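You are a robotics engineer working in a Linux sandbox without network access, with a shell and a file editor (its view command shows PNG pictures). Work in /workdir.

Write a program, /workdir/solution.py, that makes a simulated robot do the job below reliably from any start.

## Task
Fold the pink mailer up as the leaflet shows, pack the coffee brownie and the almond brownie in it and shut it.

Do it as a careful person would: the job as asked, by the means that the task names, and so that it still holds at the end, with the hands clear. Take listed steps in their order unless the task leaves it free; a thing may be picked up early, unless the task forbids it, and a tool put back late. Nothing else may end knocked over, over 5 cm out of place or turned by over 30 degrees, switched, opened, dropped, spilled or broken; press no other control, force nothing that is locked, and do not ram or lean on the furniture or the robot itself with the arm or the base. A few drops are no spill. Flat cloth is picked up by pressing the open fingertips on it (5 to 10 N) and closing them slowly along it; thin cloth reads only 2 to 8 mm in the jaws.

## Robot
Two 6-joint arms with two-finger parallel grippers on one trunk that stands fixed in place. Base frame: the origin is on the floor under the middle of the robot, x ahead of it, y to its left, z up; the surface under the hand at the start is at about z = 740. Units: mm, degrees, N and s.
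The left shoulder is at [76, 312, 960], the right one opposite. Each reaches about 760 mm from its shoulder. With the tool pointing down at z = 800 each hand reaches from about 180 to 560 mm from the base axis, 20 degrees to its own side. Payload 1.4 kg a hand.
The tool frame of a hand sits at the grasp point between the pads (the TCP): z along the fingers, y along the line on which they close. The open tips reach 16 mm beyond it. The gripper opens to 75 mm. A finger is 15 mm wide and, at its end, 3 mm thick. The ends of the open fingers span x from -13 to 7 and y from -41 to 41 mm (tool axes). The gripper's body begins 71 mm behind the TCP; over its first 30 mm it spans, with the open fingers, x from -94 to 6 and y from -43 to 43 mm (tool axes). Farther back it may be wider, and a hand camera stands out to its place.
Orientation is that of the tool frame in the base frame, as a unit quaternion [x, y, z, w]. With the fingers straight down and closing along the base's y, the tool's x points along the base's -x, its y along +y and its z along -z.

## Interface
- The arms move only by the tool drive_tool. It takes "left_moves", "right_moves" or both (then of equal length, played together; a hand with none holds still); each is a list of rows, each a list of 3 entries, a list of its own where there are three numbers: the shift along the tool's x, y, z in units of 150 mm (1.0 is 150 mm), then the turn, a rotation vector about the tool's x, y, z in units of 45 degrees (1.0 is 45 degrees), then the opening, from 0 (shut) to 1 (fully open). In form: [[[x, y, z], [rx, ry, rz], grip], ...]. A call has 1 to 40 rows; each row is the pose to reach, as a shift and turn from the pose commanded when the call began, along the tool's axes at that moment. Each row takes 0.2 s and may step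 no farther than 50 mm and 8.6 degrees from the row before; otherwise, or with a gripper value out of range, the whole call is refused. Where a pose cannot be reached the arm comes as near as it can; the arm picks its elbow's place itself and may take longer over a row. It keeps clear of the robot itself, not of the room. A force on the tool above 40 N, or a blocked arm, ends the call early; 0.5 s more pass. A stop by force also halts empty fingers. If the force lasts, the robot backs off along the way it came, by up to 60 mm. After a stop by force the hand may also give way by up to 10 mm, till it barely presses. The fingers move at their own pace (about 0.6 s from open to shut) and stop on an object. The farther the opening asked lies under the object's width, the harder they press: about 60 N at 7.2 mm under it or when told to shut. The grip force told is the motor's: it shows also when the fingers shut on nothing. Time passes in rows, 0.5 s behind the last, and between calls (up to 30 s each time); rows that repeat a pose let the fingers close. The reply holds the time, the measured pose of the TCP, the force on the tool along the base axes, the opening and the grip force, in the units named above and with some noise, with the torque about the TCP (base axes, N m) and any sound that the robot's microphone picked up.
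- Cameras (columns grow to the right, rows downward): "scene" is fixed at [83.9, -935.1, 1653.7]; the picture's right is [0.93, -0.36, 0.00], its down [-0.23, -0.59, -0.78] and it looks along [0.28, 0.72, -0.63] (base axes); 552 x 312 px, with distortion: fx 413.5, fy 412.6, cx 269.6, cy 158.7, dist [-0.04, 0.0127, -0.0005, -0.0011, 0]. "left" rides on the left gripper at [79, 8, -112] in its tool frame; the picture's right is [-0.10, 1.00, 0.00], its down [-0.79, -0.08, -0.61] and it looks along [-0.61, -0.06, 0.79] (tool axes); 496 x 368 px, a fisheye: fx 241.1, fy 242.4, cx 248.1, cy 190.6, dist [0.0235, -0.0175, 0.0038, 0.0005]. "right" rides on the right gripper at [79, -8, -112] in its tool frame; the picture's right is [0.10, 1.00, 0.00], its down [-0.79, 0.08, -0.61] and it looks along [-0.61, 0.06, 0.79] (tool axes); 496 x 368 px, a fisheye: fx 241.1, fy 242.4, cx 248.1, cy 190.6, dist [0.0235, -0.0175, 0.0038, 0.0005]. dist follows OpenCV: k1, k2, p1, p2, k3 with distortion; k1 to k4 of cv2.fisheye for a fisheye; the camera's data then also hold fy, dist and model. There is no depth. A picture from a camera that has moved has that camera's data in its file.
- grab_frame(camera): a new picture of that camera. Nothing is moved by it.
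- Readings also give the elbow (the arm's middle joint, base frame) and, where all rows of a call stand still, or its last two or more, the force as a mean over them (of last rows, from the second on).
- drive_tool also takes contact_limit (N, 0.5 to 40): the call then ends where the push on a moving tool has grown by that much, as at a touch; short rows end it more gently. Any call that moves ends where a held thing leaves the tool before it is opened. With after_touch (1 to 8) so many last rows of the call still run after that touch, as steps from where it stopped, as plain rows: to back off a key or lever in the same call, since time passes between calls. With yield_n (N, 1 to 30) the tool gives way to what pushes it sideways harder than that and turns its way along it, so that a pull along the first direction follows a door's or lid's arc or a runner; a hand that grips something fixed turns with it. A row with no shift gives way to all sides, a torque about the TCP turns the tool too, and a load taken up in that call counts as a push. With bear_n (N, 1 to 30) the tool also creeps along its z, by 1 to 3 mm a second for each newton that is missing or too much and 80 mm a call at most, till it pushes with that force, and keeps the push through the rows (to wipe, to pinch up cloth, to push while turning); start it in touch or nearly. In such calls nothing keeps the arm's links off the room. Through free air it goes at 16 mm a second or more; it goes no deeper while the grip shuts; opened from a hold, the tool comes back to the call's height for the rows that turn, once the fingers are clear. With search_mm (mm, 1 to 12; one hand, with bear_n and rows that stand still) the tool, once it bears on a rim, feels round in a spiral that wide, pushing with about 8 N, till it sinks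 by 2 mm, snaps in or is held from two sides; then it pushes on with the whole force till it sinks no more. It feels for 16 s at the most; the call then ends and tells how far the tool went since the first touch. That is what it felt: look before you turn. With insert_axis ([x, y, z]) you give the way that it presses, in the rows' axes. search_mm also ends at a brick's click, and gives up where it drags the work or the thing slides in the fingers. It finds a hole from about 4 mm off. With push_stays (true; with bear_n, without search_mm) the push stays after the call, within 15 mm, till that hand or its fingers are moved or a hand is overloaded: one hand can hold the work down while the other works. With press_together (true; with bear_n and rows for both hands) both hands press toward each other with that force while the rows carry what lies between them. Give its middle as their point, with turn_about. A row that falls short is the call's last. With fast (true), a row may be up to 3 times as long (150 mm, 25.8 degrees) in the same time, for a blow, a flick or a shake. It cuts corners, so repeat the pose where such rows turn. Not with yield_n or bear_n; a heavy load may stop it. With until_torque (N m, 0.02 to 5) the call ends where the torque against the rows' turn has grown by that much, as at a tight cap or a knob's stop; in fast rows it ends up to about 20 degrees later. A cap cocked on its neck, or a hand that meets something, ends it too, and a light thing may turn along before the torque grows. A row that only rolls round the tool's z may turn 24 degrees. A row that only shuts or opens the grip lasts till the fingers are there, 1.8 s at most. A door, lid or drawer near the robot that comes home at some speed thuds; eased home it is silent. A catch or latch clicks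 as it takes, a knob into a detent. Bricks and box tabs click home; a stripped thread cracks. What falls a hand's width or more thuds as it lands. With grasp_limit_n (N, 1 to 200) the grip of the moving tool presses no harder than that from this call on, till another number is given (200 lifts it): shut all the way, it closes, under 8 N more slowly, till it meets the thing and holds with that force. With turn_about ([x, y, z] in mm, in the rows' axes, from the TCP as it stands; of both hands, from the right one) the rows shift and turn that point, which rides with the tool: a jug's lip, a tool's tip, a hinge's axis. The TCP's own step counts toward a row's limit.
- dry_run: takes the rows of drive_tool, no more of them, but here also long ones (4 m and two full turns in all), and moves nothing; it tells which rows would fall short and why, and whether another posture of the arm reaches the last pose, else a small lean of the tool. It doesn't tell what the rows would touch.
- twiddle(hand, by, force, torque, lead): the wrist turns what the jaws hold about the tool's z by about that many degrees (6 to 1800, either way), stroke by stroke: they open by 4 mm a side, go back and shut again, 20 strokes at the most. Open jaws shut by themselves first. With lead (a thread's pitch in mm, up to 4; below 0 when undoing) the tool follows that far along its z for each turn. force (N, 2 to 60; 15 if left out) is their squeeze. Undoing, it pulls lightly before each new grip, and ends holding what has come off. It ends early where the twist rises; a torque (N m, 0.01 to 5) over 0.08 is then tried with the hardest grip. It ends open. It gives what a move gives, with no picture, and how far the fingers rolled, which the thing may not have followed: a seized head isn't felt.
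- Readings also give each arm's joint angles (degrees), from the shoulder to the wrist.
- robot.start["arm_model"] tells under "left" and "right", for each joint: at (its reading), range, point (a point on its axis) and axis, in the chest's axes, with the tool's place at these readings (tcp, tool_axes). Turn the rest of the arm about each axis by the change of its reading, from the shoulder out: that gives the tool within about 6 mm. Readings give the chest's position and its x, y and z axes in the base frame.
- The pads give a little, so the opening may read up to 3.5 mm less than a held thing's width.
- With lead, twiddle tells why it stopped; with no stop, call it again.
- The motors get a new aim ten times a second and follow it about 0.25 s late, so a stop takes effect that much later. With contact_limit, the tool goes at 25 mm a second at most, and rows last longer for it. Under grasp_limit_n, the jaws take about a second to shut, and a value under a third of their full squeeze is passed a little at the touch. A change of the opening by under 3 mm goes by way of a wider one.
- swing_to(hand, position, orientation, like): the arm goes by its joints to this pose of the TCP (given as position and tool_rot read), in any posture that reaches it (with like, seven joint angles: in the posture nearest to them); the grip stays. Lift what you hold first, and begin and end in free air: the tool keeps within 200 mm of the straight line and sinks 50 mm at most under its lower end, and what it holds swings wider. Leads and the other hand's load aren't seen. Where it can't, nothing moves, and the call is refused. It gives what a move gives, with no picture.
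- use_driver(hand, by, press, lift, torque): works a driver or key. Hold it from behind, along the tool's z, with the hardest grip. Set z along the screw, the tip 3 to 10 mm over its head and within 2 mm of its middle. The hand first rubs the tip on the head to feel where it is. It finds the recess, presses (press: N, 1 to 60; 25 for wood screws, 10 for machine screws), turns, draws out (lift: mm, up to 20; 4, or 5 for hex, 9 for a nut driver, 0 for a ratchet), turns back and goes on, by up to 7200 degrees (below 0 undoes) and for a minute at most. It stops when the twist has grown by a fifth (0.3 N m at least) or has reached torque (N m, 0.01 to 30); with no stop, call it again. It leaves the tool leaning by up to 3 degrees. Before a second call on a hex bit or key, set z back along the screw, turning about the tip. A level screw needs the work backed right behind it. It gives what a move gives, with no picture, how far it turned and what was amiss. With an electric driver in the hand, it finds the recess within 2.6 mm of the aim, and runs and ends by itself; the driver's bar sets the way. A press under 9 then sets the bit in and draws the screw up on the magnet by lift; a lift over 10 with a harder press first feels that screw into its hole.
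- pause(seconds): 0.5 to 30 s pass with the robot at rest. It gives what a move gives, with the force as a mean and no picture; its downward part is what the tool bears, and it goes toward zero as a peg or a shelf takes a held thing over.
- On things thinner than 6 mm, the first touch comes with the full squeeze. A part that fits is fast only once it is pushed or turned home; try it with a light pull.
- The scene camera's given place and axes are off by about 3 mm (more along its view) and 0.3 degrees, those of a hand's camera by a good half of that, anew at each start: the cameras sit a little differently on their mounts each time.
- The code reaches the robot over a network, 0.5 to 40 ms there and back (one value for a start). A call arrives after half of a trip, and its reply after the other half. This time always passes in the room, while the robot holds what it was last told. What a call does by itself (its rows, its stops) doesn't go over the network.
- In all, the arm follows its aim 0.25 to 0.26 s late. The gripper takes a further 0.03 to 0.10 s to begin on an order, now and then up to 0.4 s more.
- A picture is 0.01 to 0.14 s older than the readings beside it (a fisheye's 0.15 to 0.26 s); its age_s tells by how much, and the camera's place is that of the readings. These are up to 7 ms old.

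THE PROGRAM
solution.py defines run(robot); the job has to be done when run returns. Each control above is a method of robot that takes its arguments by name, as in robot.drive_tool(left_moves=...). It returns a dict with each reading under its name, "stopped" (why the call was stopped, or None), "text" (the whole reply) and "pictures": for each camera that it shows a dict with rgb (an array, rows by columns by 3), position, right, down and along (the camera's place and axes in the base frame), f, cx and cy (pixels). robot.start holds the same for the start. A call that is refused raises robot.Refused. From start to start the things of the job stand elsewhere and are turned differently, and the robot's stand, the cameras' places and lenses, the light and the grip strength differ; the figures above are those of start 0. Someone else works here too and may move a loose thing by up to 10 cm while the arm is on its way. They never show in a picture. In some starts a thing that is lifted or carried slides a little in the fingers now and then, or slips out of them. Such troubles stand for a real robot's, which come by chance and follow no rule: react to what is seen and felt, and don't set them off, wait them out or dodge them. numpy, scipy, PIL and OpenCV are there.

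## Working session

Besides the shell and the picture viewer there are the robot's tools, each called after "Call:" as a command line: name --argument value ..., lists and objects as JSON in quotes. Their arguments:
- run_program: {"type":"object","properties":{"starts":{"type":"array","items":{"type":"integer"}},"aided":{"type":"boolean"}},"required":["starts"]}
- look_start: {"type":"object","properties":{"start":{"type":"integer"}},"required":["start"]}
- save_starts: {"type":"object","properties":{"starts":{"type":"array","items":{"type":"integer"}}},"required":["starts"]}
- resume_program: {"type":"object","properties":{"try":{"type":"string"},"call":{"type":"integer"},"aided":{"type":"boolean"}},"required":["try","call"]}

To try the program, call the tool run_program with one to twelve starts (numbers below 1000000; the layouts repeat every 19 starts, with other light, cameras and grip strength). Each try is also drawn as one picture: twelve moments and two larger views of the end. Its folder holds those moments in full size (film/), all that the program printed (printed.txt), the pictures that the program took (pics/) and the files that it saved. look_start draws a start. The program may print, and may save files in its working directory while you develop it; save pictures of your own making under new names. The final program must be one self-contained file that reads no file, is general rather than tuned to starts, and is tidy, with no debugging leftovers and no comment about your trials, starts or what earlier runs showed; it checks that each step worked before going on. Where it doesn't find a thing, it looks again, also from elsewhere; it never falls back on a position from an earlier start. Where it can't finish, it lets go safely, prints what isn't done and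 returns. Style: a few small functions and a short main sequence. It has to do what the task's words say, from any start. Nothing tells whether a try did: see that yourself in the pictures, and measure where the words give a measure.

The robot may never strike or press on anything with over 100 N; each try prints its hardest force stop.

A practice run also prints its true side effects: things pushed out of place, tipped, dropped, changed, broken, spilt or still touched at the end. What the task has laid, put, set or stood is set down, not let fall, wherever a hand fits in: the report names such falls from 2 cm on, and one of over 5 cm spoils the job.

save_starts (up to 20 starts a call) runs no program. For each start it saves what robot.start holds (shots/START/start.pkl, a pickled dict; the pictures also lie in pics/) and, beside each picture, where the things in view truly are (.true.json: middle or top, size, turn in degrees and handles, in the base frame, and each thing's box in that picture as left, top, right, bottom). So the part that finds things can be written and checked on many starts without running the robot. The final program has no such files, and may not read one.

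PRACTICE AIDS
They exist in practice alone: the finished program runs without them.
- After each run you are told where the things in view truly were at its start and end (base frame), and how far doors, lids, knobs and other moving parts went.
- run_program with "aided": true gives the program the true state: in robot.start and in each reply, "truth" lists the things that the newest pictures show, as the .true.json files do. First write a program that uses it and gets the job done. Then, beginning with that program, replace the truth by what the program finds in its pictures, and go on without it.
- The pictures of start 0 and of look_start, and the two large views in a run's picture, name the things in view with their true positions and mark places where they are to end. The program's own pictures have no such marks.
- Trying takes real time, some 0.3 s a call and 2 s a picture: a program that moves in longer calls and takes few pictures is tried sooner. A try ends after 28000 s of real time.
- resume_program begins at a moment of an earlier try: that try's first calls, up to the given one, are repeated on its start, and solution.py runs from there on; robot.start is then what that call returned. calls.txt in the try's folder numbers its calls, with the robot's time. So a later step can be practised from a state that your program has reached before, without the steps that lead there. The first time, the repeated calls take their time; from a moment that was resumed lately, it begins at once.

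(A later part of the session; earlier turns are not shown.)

```bash
cd /workdir/dev; cat p5_see.py p6_moves.py p7_fold.py
```

```text
# ---------------------------------------------------------------- seeing

def pinkness(rgb):
    logs = np.log(cv2.GaussianBlur(rgb.astype(np.float32), (0, 0), 0.7) + 12)
    return logs[..., 0] + logs[..., 2] - 2 * logs[..., 1]


def find_edges(camera, points, outward, reach):
    """Where the pink ends, near these points of the camera's frame: pixels, normals and which were found."""
    px = camera.pixels(points)
    normal = camera.pixels(points + outward) - px
    normal /= np.linalg.norm(normal, axis=1)[:, None] + 1e-9
    d = np.arange(-reach - 3, reach + 3.01, 0.5)
    line = px[:, None] + d[None, :, None] * normal[:, None]
    pink, light = camera.sample(pinkness(camera.rgb), line), camera.sample(camera.rgb.max(2), line)
    fall = (pink[:, 4:-8] - pink[:, 8:-4]) * (np.minimum(light[:, :-12], light[:, 12:]) > 80)
    k, i = fall[:, 1:-1].argmax(1) + 1, np.arange(len(px))
    a, b, c = fall[i, k - 1], fall[i, k], fall[i, k + 1]
    shift = d[6:-6][k] + 0.25 * np.clip((a - c) / (a - 2 * b + c - 1e-9), -2, 2)
    return px + shift[:, None] * normal, normal, b > 0.15


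def fit_blank(camera, seen, reaches=(25, 15, 8, 4, 3)):
    """The flat blank's pose in the camera's frame, how firmly the edges fix it, and how many agree."""
    along = np.cross(Z, OUTWARD)
    for reach in reaches:
        points = apply(seen, OUTLINE)
        tangent = camera.pixels(points + along @ seen[:3, :3].T) - camera.pixels(points)
        target, _, found = find_edges(camera, points, OUTWARD @ seen[:3, :3].T, reach)
        normal = (tangent[:, ::-1] * [1, -1] / (np.linalg.norm(tangent, axis=1)[:, None] + 1e-9))[found]
        for _ in range(5):
            miss, J = slopes(lambda x: ((camera.pixels(apply(nudge(x) @ seen, OUTLINE[found])) - target[found]) * normal).sum(1), np.zeros(6))
            weight = 1 / (1 + (miss / (0.3 + reach / 8)) ** 2)
            firm = (J.T * weight) @ J + np.diag([1, 1, 1, 10, 10, 10]) * (0.3 if reach > 10 else 1e-3)
            seen = nudge(-np.linalg.solve(firm, (J.T * weight) @ miss)) @ seen
    return seen, firm, int((abs(miss) < 0.8).sum())


def sight(hands, arm, box):
    """Takes the flat blank, as this arm's camera sees it, for the arm's calibration."""
    camera = hands.look(arm.name)
    mount = inv(arm.reading) @ camera.pose
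    guess = arm.camera_pose(arm.angles, arm.lead, mount, arm.error)
    seen, firm, agree = fit_blank(camera, inv(guess) @ box)
    if agree < 110:
        return False
    spread = 8 * np.linalg.inv(firm) + np.diag([0.4, 0.4, 0.4, 0.1, 0.1, 0.1]) ** 2
    arm.sights.append((arm.angles, arm.lead, mount, box @ inv(seen), np.linalg.cholesky(np.linalg.inv(spread)).T))
    arm.calibrate()
    return True


# ---------------------------------------------------------------- moves

PAD, CORNER, SLOPE, CHISEL, HEEL = np.array([(-2.0, 0, 16), (4, 0, 16), (-41, 0, -26), (4, 20, 16), (6, 0, -71)])
ENDS = {"front": -1, "back": 1}


def leaning(p, lean, towards=0, roll=0):
    """A fingertip's pose: the hand leans towards a heading, and so does its camera unless the hand is rolled."""
    return pose(p, turn(Z * towards) @ turn(Y * lean) @ turn(Z * roll) @ np.diag([1.0, -1, -1]))


def hold(hands, arm, p, lean, towards, gap=45, force=18, level=1.5):
    """Presses the card down under both fingertips; the push stays."""
    down = leaning((*p, level), lean, towards)
    above = pose(-down[:3, 2] * 40 + Z * 70) @ down
    hands.place(hands.path(arm, CORNER).jaws(gap).swing(above).to(pose(Z * 25) @ down).to(pose(Z * 8) @ down, pace=9))
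    hands.play(hands.path(arm, CORNER).to(down, pace=1.5).to(push=-Z * force).wait(1))


def lift_off(hands, arm, up=90):
    return hands.path(arm, arm.point * [1, arm.side, 1]).to(push=[0, 0, 0]).by(Z * up)


class Span:
    """A pinch that lifts a flat flap: one fingertip stands in its crease, the other takes its edge, and the hand rolls."""

    def __init__(self, hands, arm, crease, inward, camera, width, lean=0):
        self.hands, self.arm, self.inward, self.width = hands, arm, inward, width
        self.start = spot((*crease, 0), lean * np.array([cos(camera), sin(camera)]), camera)
        self.x = 4 if lean else -2

    def path(self, gap):
        return self.hands.path(self.arm, [self.x, np.sign(self.start[:3, 1] @ self.inward) * gap / 2, 16])

    def at(self, roll, inside, up):
        return pose(self.start[:3, 3] + self.inward * inside + Z * up, turn(np.cross(Z, self.inward) * roll) @ self.start[:3, :3])

    def lift(self, top):
        hands, width, inside = self.hands, self.width, (72 - self.width) / 2 - 1.5
        hands.place(self.path(72).jaws(72).swing(self.at(-2, inside, 76)).to(self.at(-2, inside, 6)))
        hands.play(self.path(72).to(self.at(-2, inside, 1), pace=1.2).to(push=-Z * 9).wait(1))
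        hands.play(self.path(72).jaws(width + 1, 3).to(push=-Z * 18).jaws(width - 6, 4), grasp_limit_n=20)
        report(hands, 'squeezed')
        hands.play(self.path(width).to(self.at(top, -1.5, 1), pace=6).wait(1))
        report(hands, f'roll {top}', self.arm.name)

    def drop(self, roll, gap=72):
        hands = self.hands
        hands.play(self.path(self.width).to(self.at(roll, -1.5, 1), pace=6).wait(1))
        hands.play(self.path(gap).jaws(gap, 3))
        path = self.path(gap).to(push=[0, 0, 0])
        hands.play(path.by(-path.T[:3, 2] * 45, pace=12))
        report(hands, 'opened', self.arm.name)
# ---------------------------------------------------------------- folding

def spring(angle, rest, stiffness):
    """The torque that a crease takes at this angle when it last came to rest at that one."""
    return stiffness * np.clip(angle - rest, 0, 0.44 * angle + 6)


def table(x, *rows):
    """Interpolates rows of numbers by their first column."""
    first, *others = np.transpose(rows)
    return [np.interp(x, first, column) for column in others]


def park(hands, *arms):
    hands.play(*[Path(arm).swing(leaning([300, 380, 170], 15)) for arm in arms])


def loosen_side(hands, arm):
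    span = Span(hands, arm, (INNER, -5), -X, -90, 62, 15)
    span.lift(45)
    span.drop(22)


def loosen_back(hands, arm):
    span = Span(hands, arm, (118, 63), -Y, 0, 58)
    span.lift(58)
    span.drop(22, 64)


def loosen_front(hands, arm):
    span = Span(hands, arm, (60, -END), Y, 0, 60, 22)
    span.lift(41)
    span.drop(22)


def push_back(hands, arm, top, holder):
    """Sweeps the back wall up to this angle from the side."""
    def at(angle):
        r, u, lean = table(angle, (4, 80, 100, 60), (8, 75, 90, 62), (20, 68, 86, 70), (32, 60, 82, 75), (60, 50, 78, 76),
                           (100, 52, 74, 72), (120, 54, 72, 60), (140, 54, 70, 52))
        return leaning([u, END + r * cos(angle), r * sin(angle)], lean, -5, -90)

    def add(path, angle, rest, more=0):
        force = more + (spring(angle, rest, 4.4) + 30 * cos(angle) * (angle > rest)) / 55
        path.to(at(angle), push=(Z * cos(angle) - Y * sin(angle)) * force, pace=8)

    rest = hands.angles["back"]
    first = max(4, rest - 16)
    entry = pose(X * 90) @ at(first)
    hands.place(hands.path(arm, CORNER).jaws(0).swing(pose([20, 0, 70]) @ entry).to(entry, pace=15))
    hold(hands, hands.other(arm), *holder)
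    path = hands.path(arm, CORNER).to(at(first), pace=12)
    for angle in np.linspace(first, top, 12):
        add(path, angle, rest + 5)
    add(path, top, rest + 5, 5 * (top > 120))
    hands.play(path.wait(3))
    report(hands, 'back top', 'scene')
    path, rest = hands.path(arm, CORNER), 0.56 * top - 3
    for angle in np.linspace(top, rest - 18, 7):
        add(path, angle, rest)
    hands.play(path.to(push=[0, 0, 0]).by(X * 110, pace=15).by([20, 0, 70]))
    hands.play(lift_off(hands, hands.other(arm), 60))
    report(hands, 'back free', 'scene')


def start_back(hands, arm):
    push_back(hands, arm, 88, ((15, -28), 25, -5, 52))


def finish_back(hands, arm):
    push_back(hands, arm, 140, ((0, -100), 35, -15, 30))


def drag(hands, goal, points):
    """Slides the mailer to this pose under two fingertips."""
    def at(arm, share, p):
        return leaning(apply(inv(hands.box) @ between(hands.box, goal, share), [*p, 1.5]) * [arm.side, 1, 1], 14, 0, -90)

    both = list(zip(hands.both, points))
    hands.place(*[hands.path(arm).jaws(0).swing(pose([20, 0, 90]) @ at(arm, 0, p)).to(pose(Z * 25) @ at(arm, 0, p))
                  .to(pose(Z * 8) @ at(arm, 0, p), pace=9) for arm, p in both], within=3)
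    hands.play(*[hands.path(arm).to(at(arm, 0, p), pace=1.5).to(push=-Z * 6).wait(1) for arm, p in both])
    paths = [hands.path(arm) for arm in hands.both]
    n = int(max(np.linalg.norm(at(arm, 1, p) - at(arm, 0, p)) for arm, p in both) / 8) + 2
    for path, (arm, p) in zip(paths, both):
        for i in range(1, n + 1):
            step = (at(arm, i / n, p) - path.T)[:3, 3]
            path.to(at(arm, i / n, p), push=3 * step / (np.linalg.norm(step) + 0.5) - Z * 6)
    hands.play(*[path.wait(2) for path in paths])
    report(hands, 'dragged', 'scene')
    paths = [hands.path(arm) for arm in hands.both]
    hands.play(*[path.by((path.T - path.local(path.arm.place))[:3, 3] * [1, 1, 0], pace=5).wait(2) for path in paths])
    report(hands, 'corrected', 'scene')
    paths = [hands.path(arm) for arm in hands.both]
    hands.play(*[path.to(path.local(path.arm.place), push=-Z * 6).to(push=[0, 0, 0]).by([20, 0, 90]) for path in paths])


def at_front(angle):
    """The pose of the near fingertip on the outside of the front wall."""
    r, tilt, lean = table(angle, (0, 59, 22, 12), (16, 54, 25, 12), (30, 52, 27, 12), (50, 50, 26, 17), (70, 48, 18, 22),
                          (90, 48, 10, 27), (115, 49, 8, 32), (140, 50, 8, 32))
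    return spot([68, -END - r * cos(angle), r * sin(angle)], (lean, -tilt), 0)


def push_front(hands, arm):
    """Gets the near finger's pad under the front wall's edge and sweeps the wall up."""
    def add(path, angle, rest, more=0):
        path.to(at_front(angle), push=(Z * cos(angle) + Y * sin(angle)) * (more + spring(angle, rest, 4.4) / 55), pace=8)

    tip, entry = CHISEL, pose(-Y * 16) @ at_front(4)
    hands.place(hands.path(arm, tip).jaws(40).swing(pose([0, 30, 100]) @ entry).to(pose(Z * 40) @ entry).to(pose(Z * 16) @ entry, pace=12), within=3)
    hands.place(hands.path(arm, tip).to(entry, pace=4))
    hold(hands, hands.other(arm), (12, 28), 40, 0, 24)
    path = hands.path(arm, tip)
    for angle in np.linspace(4, 140, 12):
        add(path, angle, hands.angles["front"], *table(angle, (4, 0), (16, 1.3), (45, 1.8), (70, 0.6), (90, 0)))
    add(path, 140, hands.angles["front"], 5)
    hands.play(path.wait(3))
    report(hands, 'front top', 'scene')
    path = hands.path(arm, tip)
    for angle in np.linspace(140, 66, 6):
        add(path, angle, 76)
    hands.play(path.by(Z * 40, pace=15).by([60, 0, 50]))
    hands.play(lift_off(hands, hands.other(arm), 80))
    report(hands, 'front free', 'scene')


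def fold_ear(hands, arm, wall):
    """Bends the ear of the front or back wall well past square."""
    end, ear = 1 if wall == "back" else -1, (wall + " ear", 1)

    def add(path, angle, rest):
        panel = folded(ear, {wall: hands.angles[wall], ear: angle})
        yaw, = table(angle, (0, -35), (60, -5), (160, 0)) if end < 0 else table(angle, (30, -3), (90, -40), (160, -68))
        return path.to(leaning(np.maximum(apply(panel, [EAR + 44, end * (END + 20), -5]), [0, -200, 8]), 42, yaw, -90),
                       push=panel[:3, 2] * spring(angle, rest, 1.44) / 46, pace=10)

    first = add(hands.path(arm), -32, 0).T
    hands.place(hands.path(arm).jaws(0).swing(pose([70, 0, 60]) @ first).to(pose([45, 0, 10]) @ first), within=3)
    path = hands.path(arm).to(first, pace=12)
    for angle in range(-20, 161, 20):
        add(path, angle, 0)
    hands.play(path.wait(2))
    report(hands, wall + ' ear top', 'scene')
    path = hands.path(arm)
    for angle in range(140, 59, -20):
        add(path, angle, 82)
    hands.play(path.by([60, 0, 30], pace=20))
    report(hands, wall + ' ear free', 'scene')


def fold_ears(hands, arm):
    hold(hands, hands.other(arm), (140, -12), 15, 0, 55)
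    fold_ear(hands, arm, "back")
    fold_ear(hands, arm, "front")
    hands.play(lift_off(hands, hands.other(arm), 90))


def sideways(p, lean, pitch=20):
    """A pose with the jaws closing across a side wall, pitched away from the lid."""
    return pose(p, turn(Y * lean) @ turn(X * pitch) @ leaning(p, 0, -90)[:3, :3])


def square_walls(hands, arm):
    """Stands the front and back walls upright by bearing on their ears; the other hand keeps them so."""
    def path(wall):
        return hands.path(arms[wall], SLOPE + Y * (31 if wall == "back" else 10))

    def at(wall, share):
        ear, first = (wall + " ear", 1), hands.angles[wall]
        panel = folded(ear, {wall: first + share * (94 - first), ear: hands.angles[ear[0], arms[wall].side]})
        return leaning(apply(panel, [EAR + 30, ENDS[wall] * 121.4, 0]), 42, 0, 180)

    holder = hands.other(arm)
    arms = {"front": arm, "back": holder}
    hands.place(*[path(wall).jaws(62 * (wall == "back")).swing(pose([50, -20, 60]) @ at(wall, 0)).to(pose(Z * 20) @ at(wall, 0), pace=15)
                  for wall in arms], within=2.5)
    hands.play(*[path(wall).to(at(wall, 0), pace=4).to(push=-Z * 6).wait(1) for wall in arms])
    report(hands, 'landed', 'scene')
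    paths = {"front": path("front"), "back": path("back").wait(3)}
    for wall in arms:
        for share in np.linspace(0, 1, 8)[1:]:
            paths[wall].to(at(wall, share), push=[0, -1.5 * ENDS[wall], -6 - 5 * share], pace=7)
    hands.play(*[path.wait(2) for path in paths.values()])
    report(hands, 'squared', 'scene')
    hands.play(hands.path(holder, SLOPE).to(push=-Z * 20).wait(2))
    hands.play(lift_off(hands, arm, 30).by([70, 0, 20]), hands.path(holder, SLOPE).wait(4).jaws(48, 3))
    report(hands, 'pressed', 'scene')


ROLL = ((12, 28, 38, 0, 68, 20, 0.2, -0.4), (28, 40, 34, 0, 74, 20, 0.6, -0.4), (38, 48, 32, 28, 76, 20, 0.8, -0.2),
        (48, 55, 31, 56, 76, 20, 0.9, 0), (66, 76, 30, 56, 73, 24, 1.6, 0.4), (76, 90, 30, 50, 58, 32, 2, 1),
        (84, 104, 30, 45, 44, 40, 2.4, 1.6), (89, 120, 30, 39, 31, 45, 2.6, 2.4), (90, 136, 32, 32, 22, 48, 2.6, 2.5),
        (90, 152, 36, 24, 14, 48, 2.4, 2.5), (90, 168, 40, 17, 6, 48, 2, 2.5))


def roll_side(hands, arm):
    """Scoops a side up by its inner wall and pinches it over the ears."""
    hands.place(hands.path(arm, PAD).jaws(0).swing(sideways([270, 24, 80], 60)).to(sideways([255, 24, 30], 60)), within=3)
    hands.place(hands.path(arm, PAD).to(sideways([245, 24, 6], 60), pace=6))
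    path = hands.path(arm, PAD).to(sideways([216, 24, 6], 60), pace=10)
    for outer, bend, reach, gap, lean, pitch, inward, down in ROLL:
        angles = {("outer", 1): outer, ("rim", 1): bend / 2, ("inner", 1): bend / 2}
        touch = apply(folded(("inner", 1), angles), [INNER + reach, 24, -2])
        path.jaws(gap).to(sideways(touch, lean, pitch) @ pose(-Y * gap / 2), push=[-inward, 0, -down], pace=16)
    hands.play(path.wait(1), grasp_limit_n=35)
    report(hands, 'rolled', 'scene')


def on_rim(hands, arm, gap, force):
    """The jaws hold a side together while the gripper's body bears on its rim."""
    return hands.path(arm, HEEL).jaws(gap).to(sideways([95.5, -42, 66], 0, 48), push=-Z * force, pace=8).wait(3)


def lock_side(hands, arm, holder=None):
    """Presses a rolled side home; True where its tabs were heard to click."""
    hands.heard = ""
    hands.play(on_rim(hands, arm, 16, 10))
    for force in (27, 31):
        hands.play(on_rim(hands, arm, 7, 14).jaws(10.2, 3))
        report(hands, 'pinched', 'scene')
        if holder and holder.push.any():
            hands.play(hands.path(holder, SLOPE).to(push=[0, 0, 0]).by(Z * 14, pace=6).by([50, 0, 50]))
        hands.play(on_rim(hands, arm, 10.2, force))
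        report(hands, 'pressed', 'scene')
        if "click" in hands.heard:
            hands.play(on_rim(hands, arm, 7, 14))
            return True
    return False


def let_go(hands, *arms):
    hands.play(*[hands.path(arm, HEEL).jaws(34, 3).to(push=[0, 0, 0]).by([0, -20, 90], pace=20) for arm in arms])
    report(hands, 'free', 'scene')
```

```bash
cd /workdir/dev; cat p8_lid.py harness.py mk.py e21.py log.sh; cat /tmp/b1.py /tmp/b4.py
```

```text
# ---------------------------------------------------------------- the lid

LOWERED = 130


def on_lid(hands, panel, slant, bend=0):
    """The pose of a wing or the tuck when the lid stands at this slant."""
    back = hands.angles["back"]
    return folded(panel, {"back": back, "lid": slant - back, panel: bend})


def at_wing(hands, bend, slant, out=0):
    """The pose of the jaws astride a wing, or so far drawn back from it."""
    along = [-cos(48), -sin(48), 0]
    return on_lid(hands, ("wing", 1), slant, bend) @ pose([WING + 22, 190, 0], facing(along, -Y)) @ pose(-Z * out)


def fold_wings(hands):
    """Each hand takes a wing and turns it in; together they lower the lid till the wings are between the walls."""
    first = hands.angles["back"] + hands.angles["lid"]
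    hands.place(*[hands.path(arm, PAD).jaws(66).swing(at_wing(hands, 22, first + 4, 90)).to(at_wing(hands, 22, first + 2, 55), pace=15)
                  for arm in hands.both], within=2.5)
    hands.play(*[hands.path(arm, PAD).to(at_wing(hands, 22, first), pace=10).jaws(6, 3).jaws(0, 3) for arm in hands.both], grasp_limit_n=25)
    report(hands, 'gripped', 'scene')
    paths = [hands.path(arm, PAD) for arm in hands.both]
    for bend, slant in ((40, 78), (60, 82), (78, 88), (88, 98), (93, 108), (94, 119), (93, LOWERED)):
        for path in paths:
            path.to(at_wing(hands, bend, slant), push=-Z * 0.7, pace=10)
    hands.play(*[path.wait(2) for path in paths])
    report(hands, 'lowered', 'scene')


def leave_wing(hands, arm):
    hands.play(hands.path(arm, PAD).jaws(30, 3).to(at_wing(hands, 88, LOWERED), push=[0, 0, 0]).to(at_wing(hands, 84, LOWERED - 4, 75), pace=14)
               .to(leaning([220, -75, 130], 50, -35)))
    report(hands, 'left the wing', 'scene')


def tuck_in(hands, arm):
    """The near finger folds the tuck and steers it behind the front wall, while the far one brings the lid down."""
    def fold(path, bend, slant):
        reach, gap, up = table(bend, (0, 47, 75, 0.2), (35, 45, 75, 1.1), (65, 43, 75, 1.1), (95, 43, 66, 0.4), (110, 43, 56, 0))
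        squeeze, down = table(slant, (141, 0, 0), (145, 7, 0.4), (152, 10, 1))
        panel = on_lid(hands, "tuck", slant, bend)
        force = (1 - down) * (panel[:3, 2] * spring(bend, 0, 3.9) / 43 - panel[:3, 1] * up) + down * np.array([0, 1.2, -3.5])
        near = spot(apply(panel, [0, LID + reach, -2]), (15, -20), 0)
        return path.jaws(gap - squeeze).to(near @ pose(-Y * (gap - squeeze) / 2), push=force, pace=7)

    def step(tag):
        nonlocal path
        if STEP:
            hands.play(path); report(hands, tag, 'scene'); path = hands.path(arm)

    holder = hands.other(arm)
    leave_wing(hands, arm)
    start = fold(hands.path(arm), -16, LOWERED - 2).T
    hands.place(hands.path(arm).jaws(75).swing(pose([130, -10, 10]) @ start).to(pose([40, 0, 15]) @ start).to(start, pace=12), within=2.5)
    hands.play(fold(hands.path(arm), 2, LOWERED + 1).wait(1))
    report(hands, 'on tuck', 'scene')
    leave_wing(hands, holder)
    hold(hands, holder, (94, -14), 60, 0, 62, 20, 64.5)
    report(hands, 'held', 'scene')
    path = hands.path(arm)
    for bend in (20, 40, 60, 80, 95, 110):
        fold(path, bend, LOWERED + (141 - LOWERED) * min(bend / 80, 1))
        step(f'{bend}')
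    for bend, slant in ((112, 145), (112, 150), (111, 155), (110, 159)):
        fold(path, bend, slant)
        step(f'{bend} {slant}')
    for slant, gap, tilt in ((163, 62, 8), (168, 75, 4), (174, 75, 4), (180, 75, 4)):
        far = apply(on_lid(hands, "tuck", slant), [0, LID - 36, -1.5])
        path.jaws(gap).to(spot(far, (15, -tilt), 0) @ pose(Y * gap / 2), push=-Z * 3.5, pace=7)
        step(f'{slant}')
    hands.play(path.to(push=-Z * 7).wait(2))
    report(hands, 'pressed', 'scene')
    hands.play(lift_off(hands, arm, 60))
    report(hands, 'lid free', 'scene')


def at_lid(hands, slant):
    """The pose of a fingertip on the outside of the lid."""
    return spot(apply(on_lid(hands, "tuck", slant), [20, LID - 22, -1.5]), (20, -5), 0)
# ---- development harness
import pickle, time, base64, sys, os, traceback
np.set_printoptions(precision=1, suppress=True, linewidth=200)
LOGF = None
def log(*a):
    global LOGF
    if LOGF is None: LOGF = open('log.txt', 'w')
    print(*a, file=LOGF, flush=True)
class Spy:
    def __init__(s, robot, n=0):
        s.robot, s.start, s.Refused, s.n, s.truth, s.shots, s.hands, s.t = robot, robot.start, robot.Refused, n, {}, [], None, 0
        s.note(robot.start)
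    def note(s, r):
        s.fresh = {t['name'].replace('pink mailer ', ''): t for t in r.get('truth') or []}
        s.truth.update(s.fresh); s.t = r.get('t', s.t)
    def __getattr__(s, name):
        def call(**k):
            r = getattr(s.robot, name)(**k); s.n += 1; s.note(r)
            if r.get('stopped'): log(f'  #{s.n} STOPPED', r['stopped'][:110])
            extra = [l for l in r['text'].split('\n') if l and not l.startswith(('left_', 'right_', 'chest', 't:', 'left joints', 'right joints', 'taken', 'stops so far', 'stopped in'))]
            if extra and name != 'dry_run': log(f'  #{s.n} t={s.t}', extra)
            if name == 'grab_frame':
                p = r['pictures'][k['camera']]; cam = Camera(p); arm = getattr(s.hands, k['camera'], None)
                T = cam.pose if arm is None else arm.camera_pose(arm.angles, arm.lead, inv(arm.reading) @ cam.pose, arm.error)
                s.shots.append(dict(n=s.n, cam=k['camera'], pic=p, pose=T, truth=dict(s.fresh), tools={a.name: (a.place, a.gap) for a in s.hands.both}, box=getattr(s.hands,'box',None)))
            return r
        return call
    def dump(s): pickle.dump(s.shots, open('shots.pkl', 'wb'))
SHORT = {'front wall': 'F', 'back wall': 'B', 'lid': 'Lid', 'tuck flap': 'Tk'}
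def angles(spy):
    f = lambda n: SHORT.get(n) or ''.join(w[0] for w in n.split()).replace('l', 'L', 1).replace('r', 'R', 1) if n[0] in 'lr' else SHORT.get(n, n)
    m = spy.fresh.get('pink mailer')
    now = {f(n): round(t['now']) for n, t in sorted(spy.fresh.items()) if 'now' in t}
    if m: now['box'] = '%d,%d,%d,%d' % (*m['centre'][:2], m['yaw'], m['tilt'])
    old = vars(spy).setdefault('told', {}); new = {k: v for k, v in now.items() if (v != old.get(k) if k == 'box' else abs(v - old.get(k, 0)) > 1)}; old.update(new)
    return ' '.join(f'{k}={v}' for k, v in new.items())
def felt(a):
    J = slopes(lambda q: apply(a.forward(q), a.point), a.q)[1]; C = J @ np.diag(180 / np.pi / STIFFNESS) @ J.T
    return a.push + np.linalg.solve(C, apply(a.aim, a.point) - apply(a.place, a.point))
def report(hands, tag, cam=None):
    spy = hands.robot
    if cam: hands.look(cam)
    B = inv(hands.box)
    log(f'#{spy.n} {tag}:', angles(spy) if cam else '', *[f'| {a.name[0]} tip{ints(apply(B @ a.place, a.point))} off{ints(B[:3, :3] @ (apply(a.place, a.point) - apply(a.aim, a.point)))} F{ints(B[:3, :3] @ felt(a))} g{a.gap:.0f}/{getattr(hands, "reply", {}).get(a.name + "_grasp_force", 0):.0f}N' for a in hands.both if a.place[2, 3] < 915 and (a.push[2] > -17 or np.linalg.norm(apart(a.place, a.aim)[:2]) > 5 or not hands.other(a).push.any())])
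def ints(v): return '(' + ','.join(str(int(round(x))) for x in v) + ')'
def checkpoint(hands, tag):
    spy = hands.robot
    state = {k: v for k, v in vars(hands).items() if k not in ('robot', 'left', 'right', 'both', 'reply', 'play', 'give_up')}
    pickle.dump(dict(n=spy.n, state=state, arms=[vars(a) for a in hands.both]), open(f'ck_{tag}.pkl', 'wb')); log(f'== checkpoint {tag} call {spy.n} t={spy.t}')
RESUME = None
def begin(robot):
    ck = pickle.loads(base64.b64decode(RESUME)) if RESUME else None
    spy = Spy(robot, ck['n'] if ck else 0)
    if not ck:
        hands = Hands(spy)
    else:
        hands = Hands.__new__(Hands); hands.robot = spy; vars(hands).update(ck['state'])
        hands.both = hands.left, hands.right = Arm.__new__(Arm), Arm.__new__(Arm)
        for a, v in zip(hands.both, ck['arms']): a.point = TIP; vars(a).update(v)
    spy.hands = hands
    return hands
def true_box(spy):
    T = spy.truth; m = T['pink mailer']; P = []; Q = []
    for n, p in {'left front ear': (-122.3, -91.8), 'right front ear': (122.3, -91.8), 'left back ear': (-122.3, 91.8), 'right back ear': (122.3, 91.8), 'left inner wall': (-199.2, 0), 'right inner wall': (199.2, 0), 'lid': (0, 184.6), 'front wall': (0, -92.9), 'back wall': (0, 93), 'pink mailer': (0, 0), 'left outer wall': (-130, 0), 'right outer wall': (130, 0)}.items():
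        if n in T: P.append(complex(*p)); Q.append(complex(*T[n]['centre'][:2]))
    P, Q = np.array(P), np.array(Q); r = ((Q - Q.mean()) * np.conj(P - P.mean())).sum(); r /= abs(r); c = Q.mean() - r * P.mean()
    return pose([c.real, c.imag, 741.5], turn(Z * np.degrees(np.angle(r))))
LONG = {'front': 'front wall', 'back': 'back wall', 'lid': 'lid', 'tuck': 'tuck flap', **{(k, s): w + ' ' + n for s, w in ((1, 'right'), (-1, 'left')) for k, n in {'front ear': 'front ear', 'back ear': 'back ear', 'wing': 'lid wing', 'outer': 'outer wall', 'rim': 'wall top', 'inner': 'inner wall'}.items()}}
def locate(hands, guess=None):
    if globals().get('DRY'):
        if guess is not None: hands.box = guess
        return
    hands.look('scene'); T = hands.robot.fresh
    if 'pink mailer' not in T: log('  not in view'); return
    hands.angles = {n: hands.robot.truth.get(LONG[n], {}).get('now', getattr(hands, 'angles', {}).get(n, 0)) for n in LONG}
    Q, A = [], []
    for n, p, a in [('front wall', -1j * END, -1), ('back wall', 1j * END, 1), ('right outer wall', SIDE, -1j), ('left outer wall', -SIDE, 1j)]:
        if n in T: Q.append((complex(*T[n]['pivot'][:2]), p)); A.append(complex(*T[n]['axis'][:2]) / a)
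    Q.append((complex(*T['pink mailer']['centre'][:2]), 0)); A.append(np.exp(1j * np.radians(T['pink mailer']['yaw'])))
    r = np.mean(A); r /= abs(r); c = np.mean([q - r * p for q, p in Q])
    hands.box = pose([c.real, c.imag, 741.5], turn(Z * np.degrees(np.angle(r)))); log(f'  located {c.real:.1f} {c.imag:.1f} {np.degrees(np.angle(r)):.1f}', angles(hands.robot))
def run(robot):
    t0 = time.time(); hands = begin(robot)
    try: experiment(hands)
    except Exception: log(traceback.format_exc()); print(traceback.format_exc()[-600:])
    hands.robot.dump(); log('wall', round(time.time() - t0), 'sim', hands.robot.t)
def traced(hands, n, cam='scene', least=12):
    """long paths are played n rows at a time, with a report after each part"""
    def play(*paths, **o):
        count = max(len(p.rows) for p in paths)
        if count < least or not any(r[2].any() and r[2][2] > -12 for p in paths for r in p.rows): return Hands.play(hands, *paths, **o)
        rows = [p.wait(count - len(p.rows)).rows for p in paths]
        for i in range(0, count, n):
            for p, r in zip(paths, rows): p.rows = r[i:i + n]
            if not Hands.play(hands, *paths, **o): return False
            report(hands, f'row {i + n}', cam)
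            if hasattr(hands, 'give_up') and hands.give_up(): raise NotDone('given up')
        return True
    if n: hands.play = play
    else: vars(hands).pop('play', None)
#!/usr/bin/env python3
"""mk.py experiment [run checkpoint]: builds solution.py for a development run"""
import sys,glob,base64,pickle
src=''.join(open(f).read() for f in sorted(glob.glob('/workdir/dev/p[0-9]*_*.py')))+open('/workdir/dev/harness.py').read()+open(f'/workdir/dev/{sys.argv[1]}.py').read()
if len(sys.argv)>2:
    f=glob.glob(f'/workdir/runs/{sys.argv[2]}*/ck_{sys.argv[3]}.pkl')[0]; b=open(f,'rb').read()
    src=src.replace('RESUME = None','RESUME = %r'%base64.b64encode(b).decode()); print('resume',f.split('/')[-2],'call',pickle.loads(b)['n'])
compile(src,'solution.py','exec'); open('/workdir/solution.py','w').write(src)
STEP = True
def experiment(hands):
    L, R = hands.both
    locate(hands); fold_wings(hands); checkpoint(hands, 'wings')
    t = hands.robot.truth
    if t['lid']['now'] < 30: return
    tuck_in(hands, R); hands.play(lift_off(hands, L, 40)); park(hands, L, R); locate(hands); checkpoint(hands, 'shut')
#!/bin/bash
grep -v "^ *\(File\|~\|\^\|try:\|if not ok\|Traceback\)" $(/workdir/dev/last.sh)/log.txt | cut -c1-${1:-230}
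import sys; sys.path.insert(0,'/workdir/dev')
from loc import *
BOX={'back':84.4,'front':84.4,'lid':0,'front ear':89.5,'back ear':89.5,'outer':89.8,'rim':82,'inner':98}
code='''
def pack(sim):
    B=sim.box()
    for i,v in enumerate((25,-20)):
        a=sim.m.joint(f'b{i}').qposadr[0]; sim.d.qpos[a:a+3]=apply(B,[0,v,11.6])/1e3; sim.d.qpos[a+3:a+7]=sim.d.qpos[3:7]
    a=sim.m.joint('lid').qposadr[0]; sim.d.qpos[a]=np.radians(-11); sim.m.qpos_spring[a]=np.radians(-2); sim.run(0.5)
def step(hands):
    global STEP; pack(sim); locate(hands); STEP=False; fold_wings(hands); STEP=True; locate(hands); tuck_in(hands, hands.right); locate(hands); press_lid(hands, hands.right)
'''
import loc
short0=loc.short
loc.short=lambda A: ' '.join(f'{tag(n)}={A[n]:.0f}' for n in('back','lid','tuck',('wing',1),('wing',-1)))
said=Sim.said
Sim.said=lambda s,least=.15: ' '.join(w for w in said(s,least).split() if w[1]=='_' or any(k in w for k in('wing','lid','tuck')))
if __name__=='__main__': show(code,(440,-2,-90),BOX,eye=(500,-150,200),at=(0,0,90),span=420,cols=5)
import sys; sys.path.insert(0,'/tmp')
from b1 import *
code=code[:code.index('def step')].replace('(25,-20)','(25,-20)' if 'p' in sys.argv else '()')+'''
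def step(hands):
    pack(sim); locate(hands); fold_wings(hands); tuck_in(hands, hands.right)
'''
if 't' in sys.argv: trials(code,(450,-2,-90),BOX,range(6))
else: show(code,(450,-2,-90),BOX,eye=(500,-200,250),at=(0,0,100),span=520,cols=5)
```

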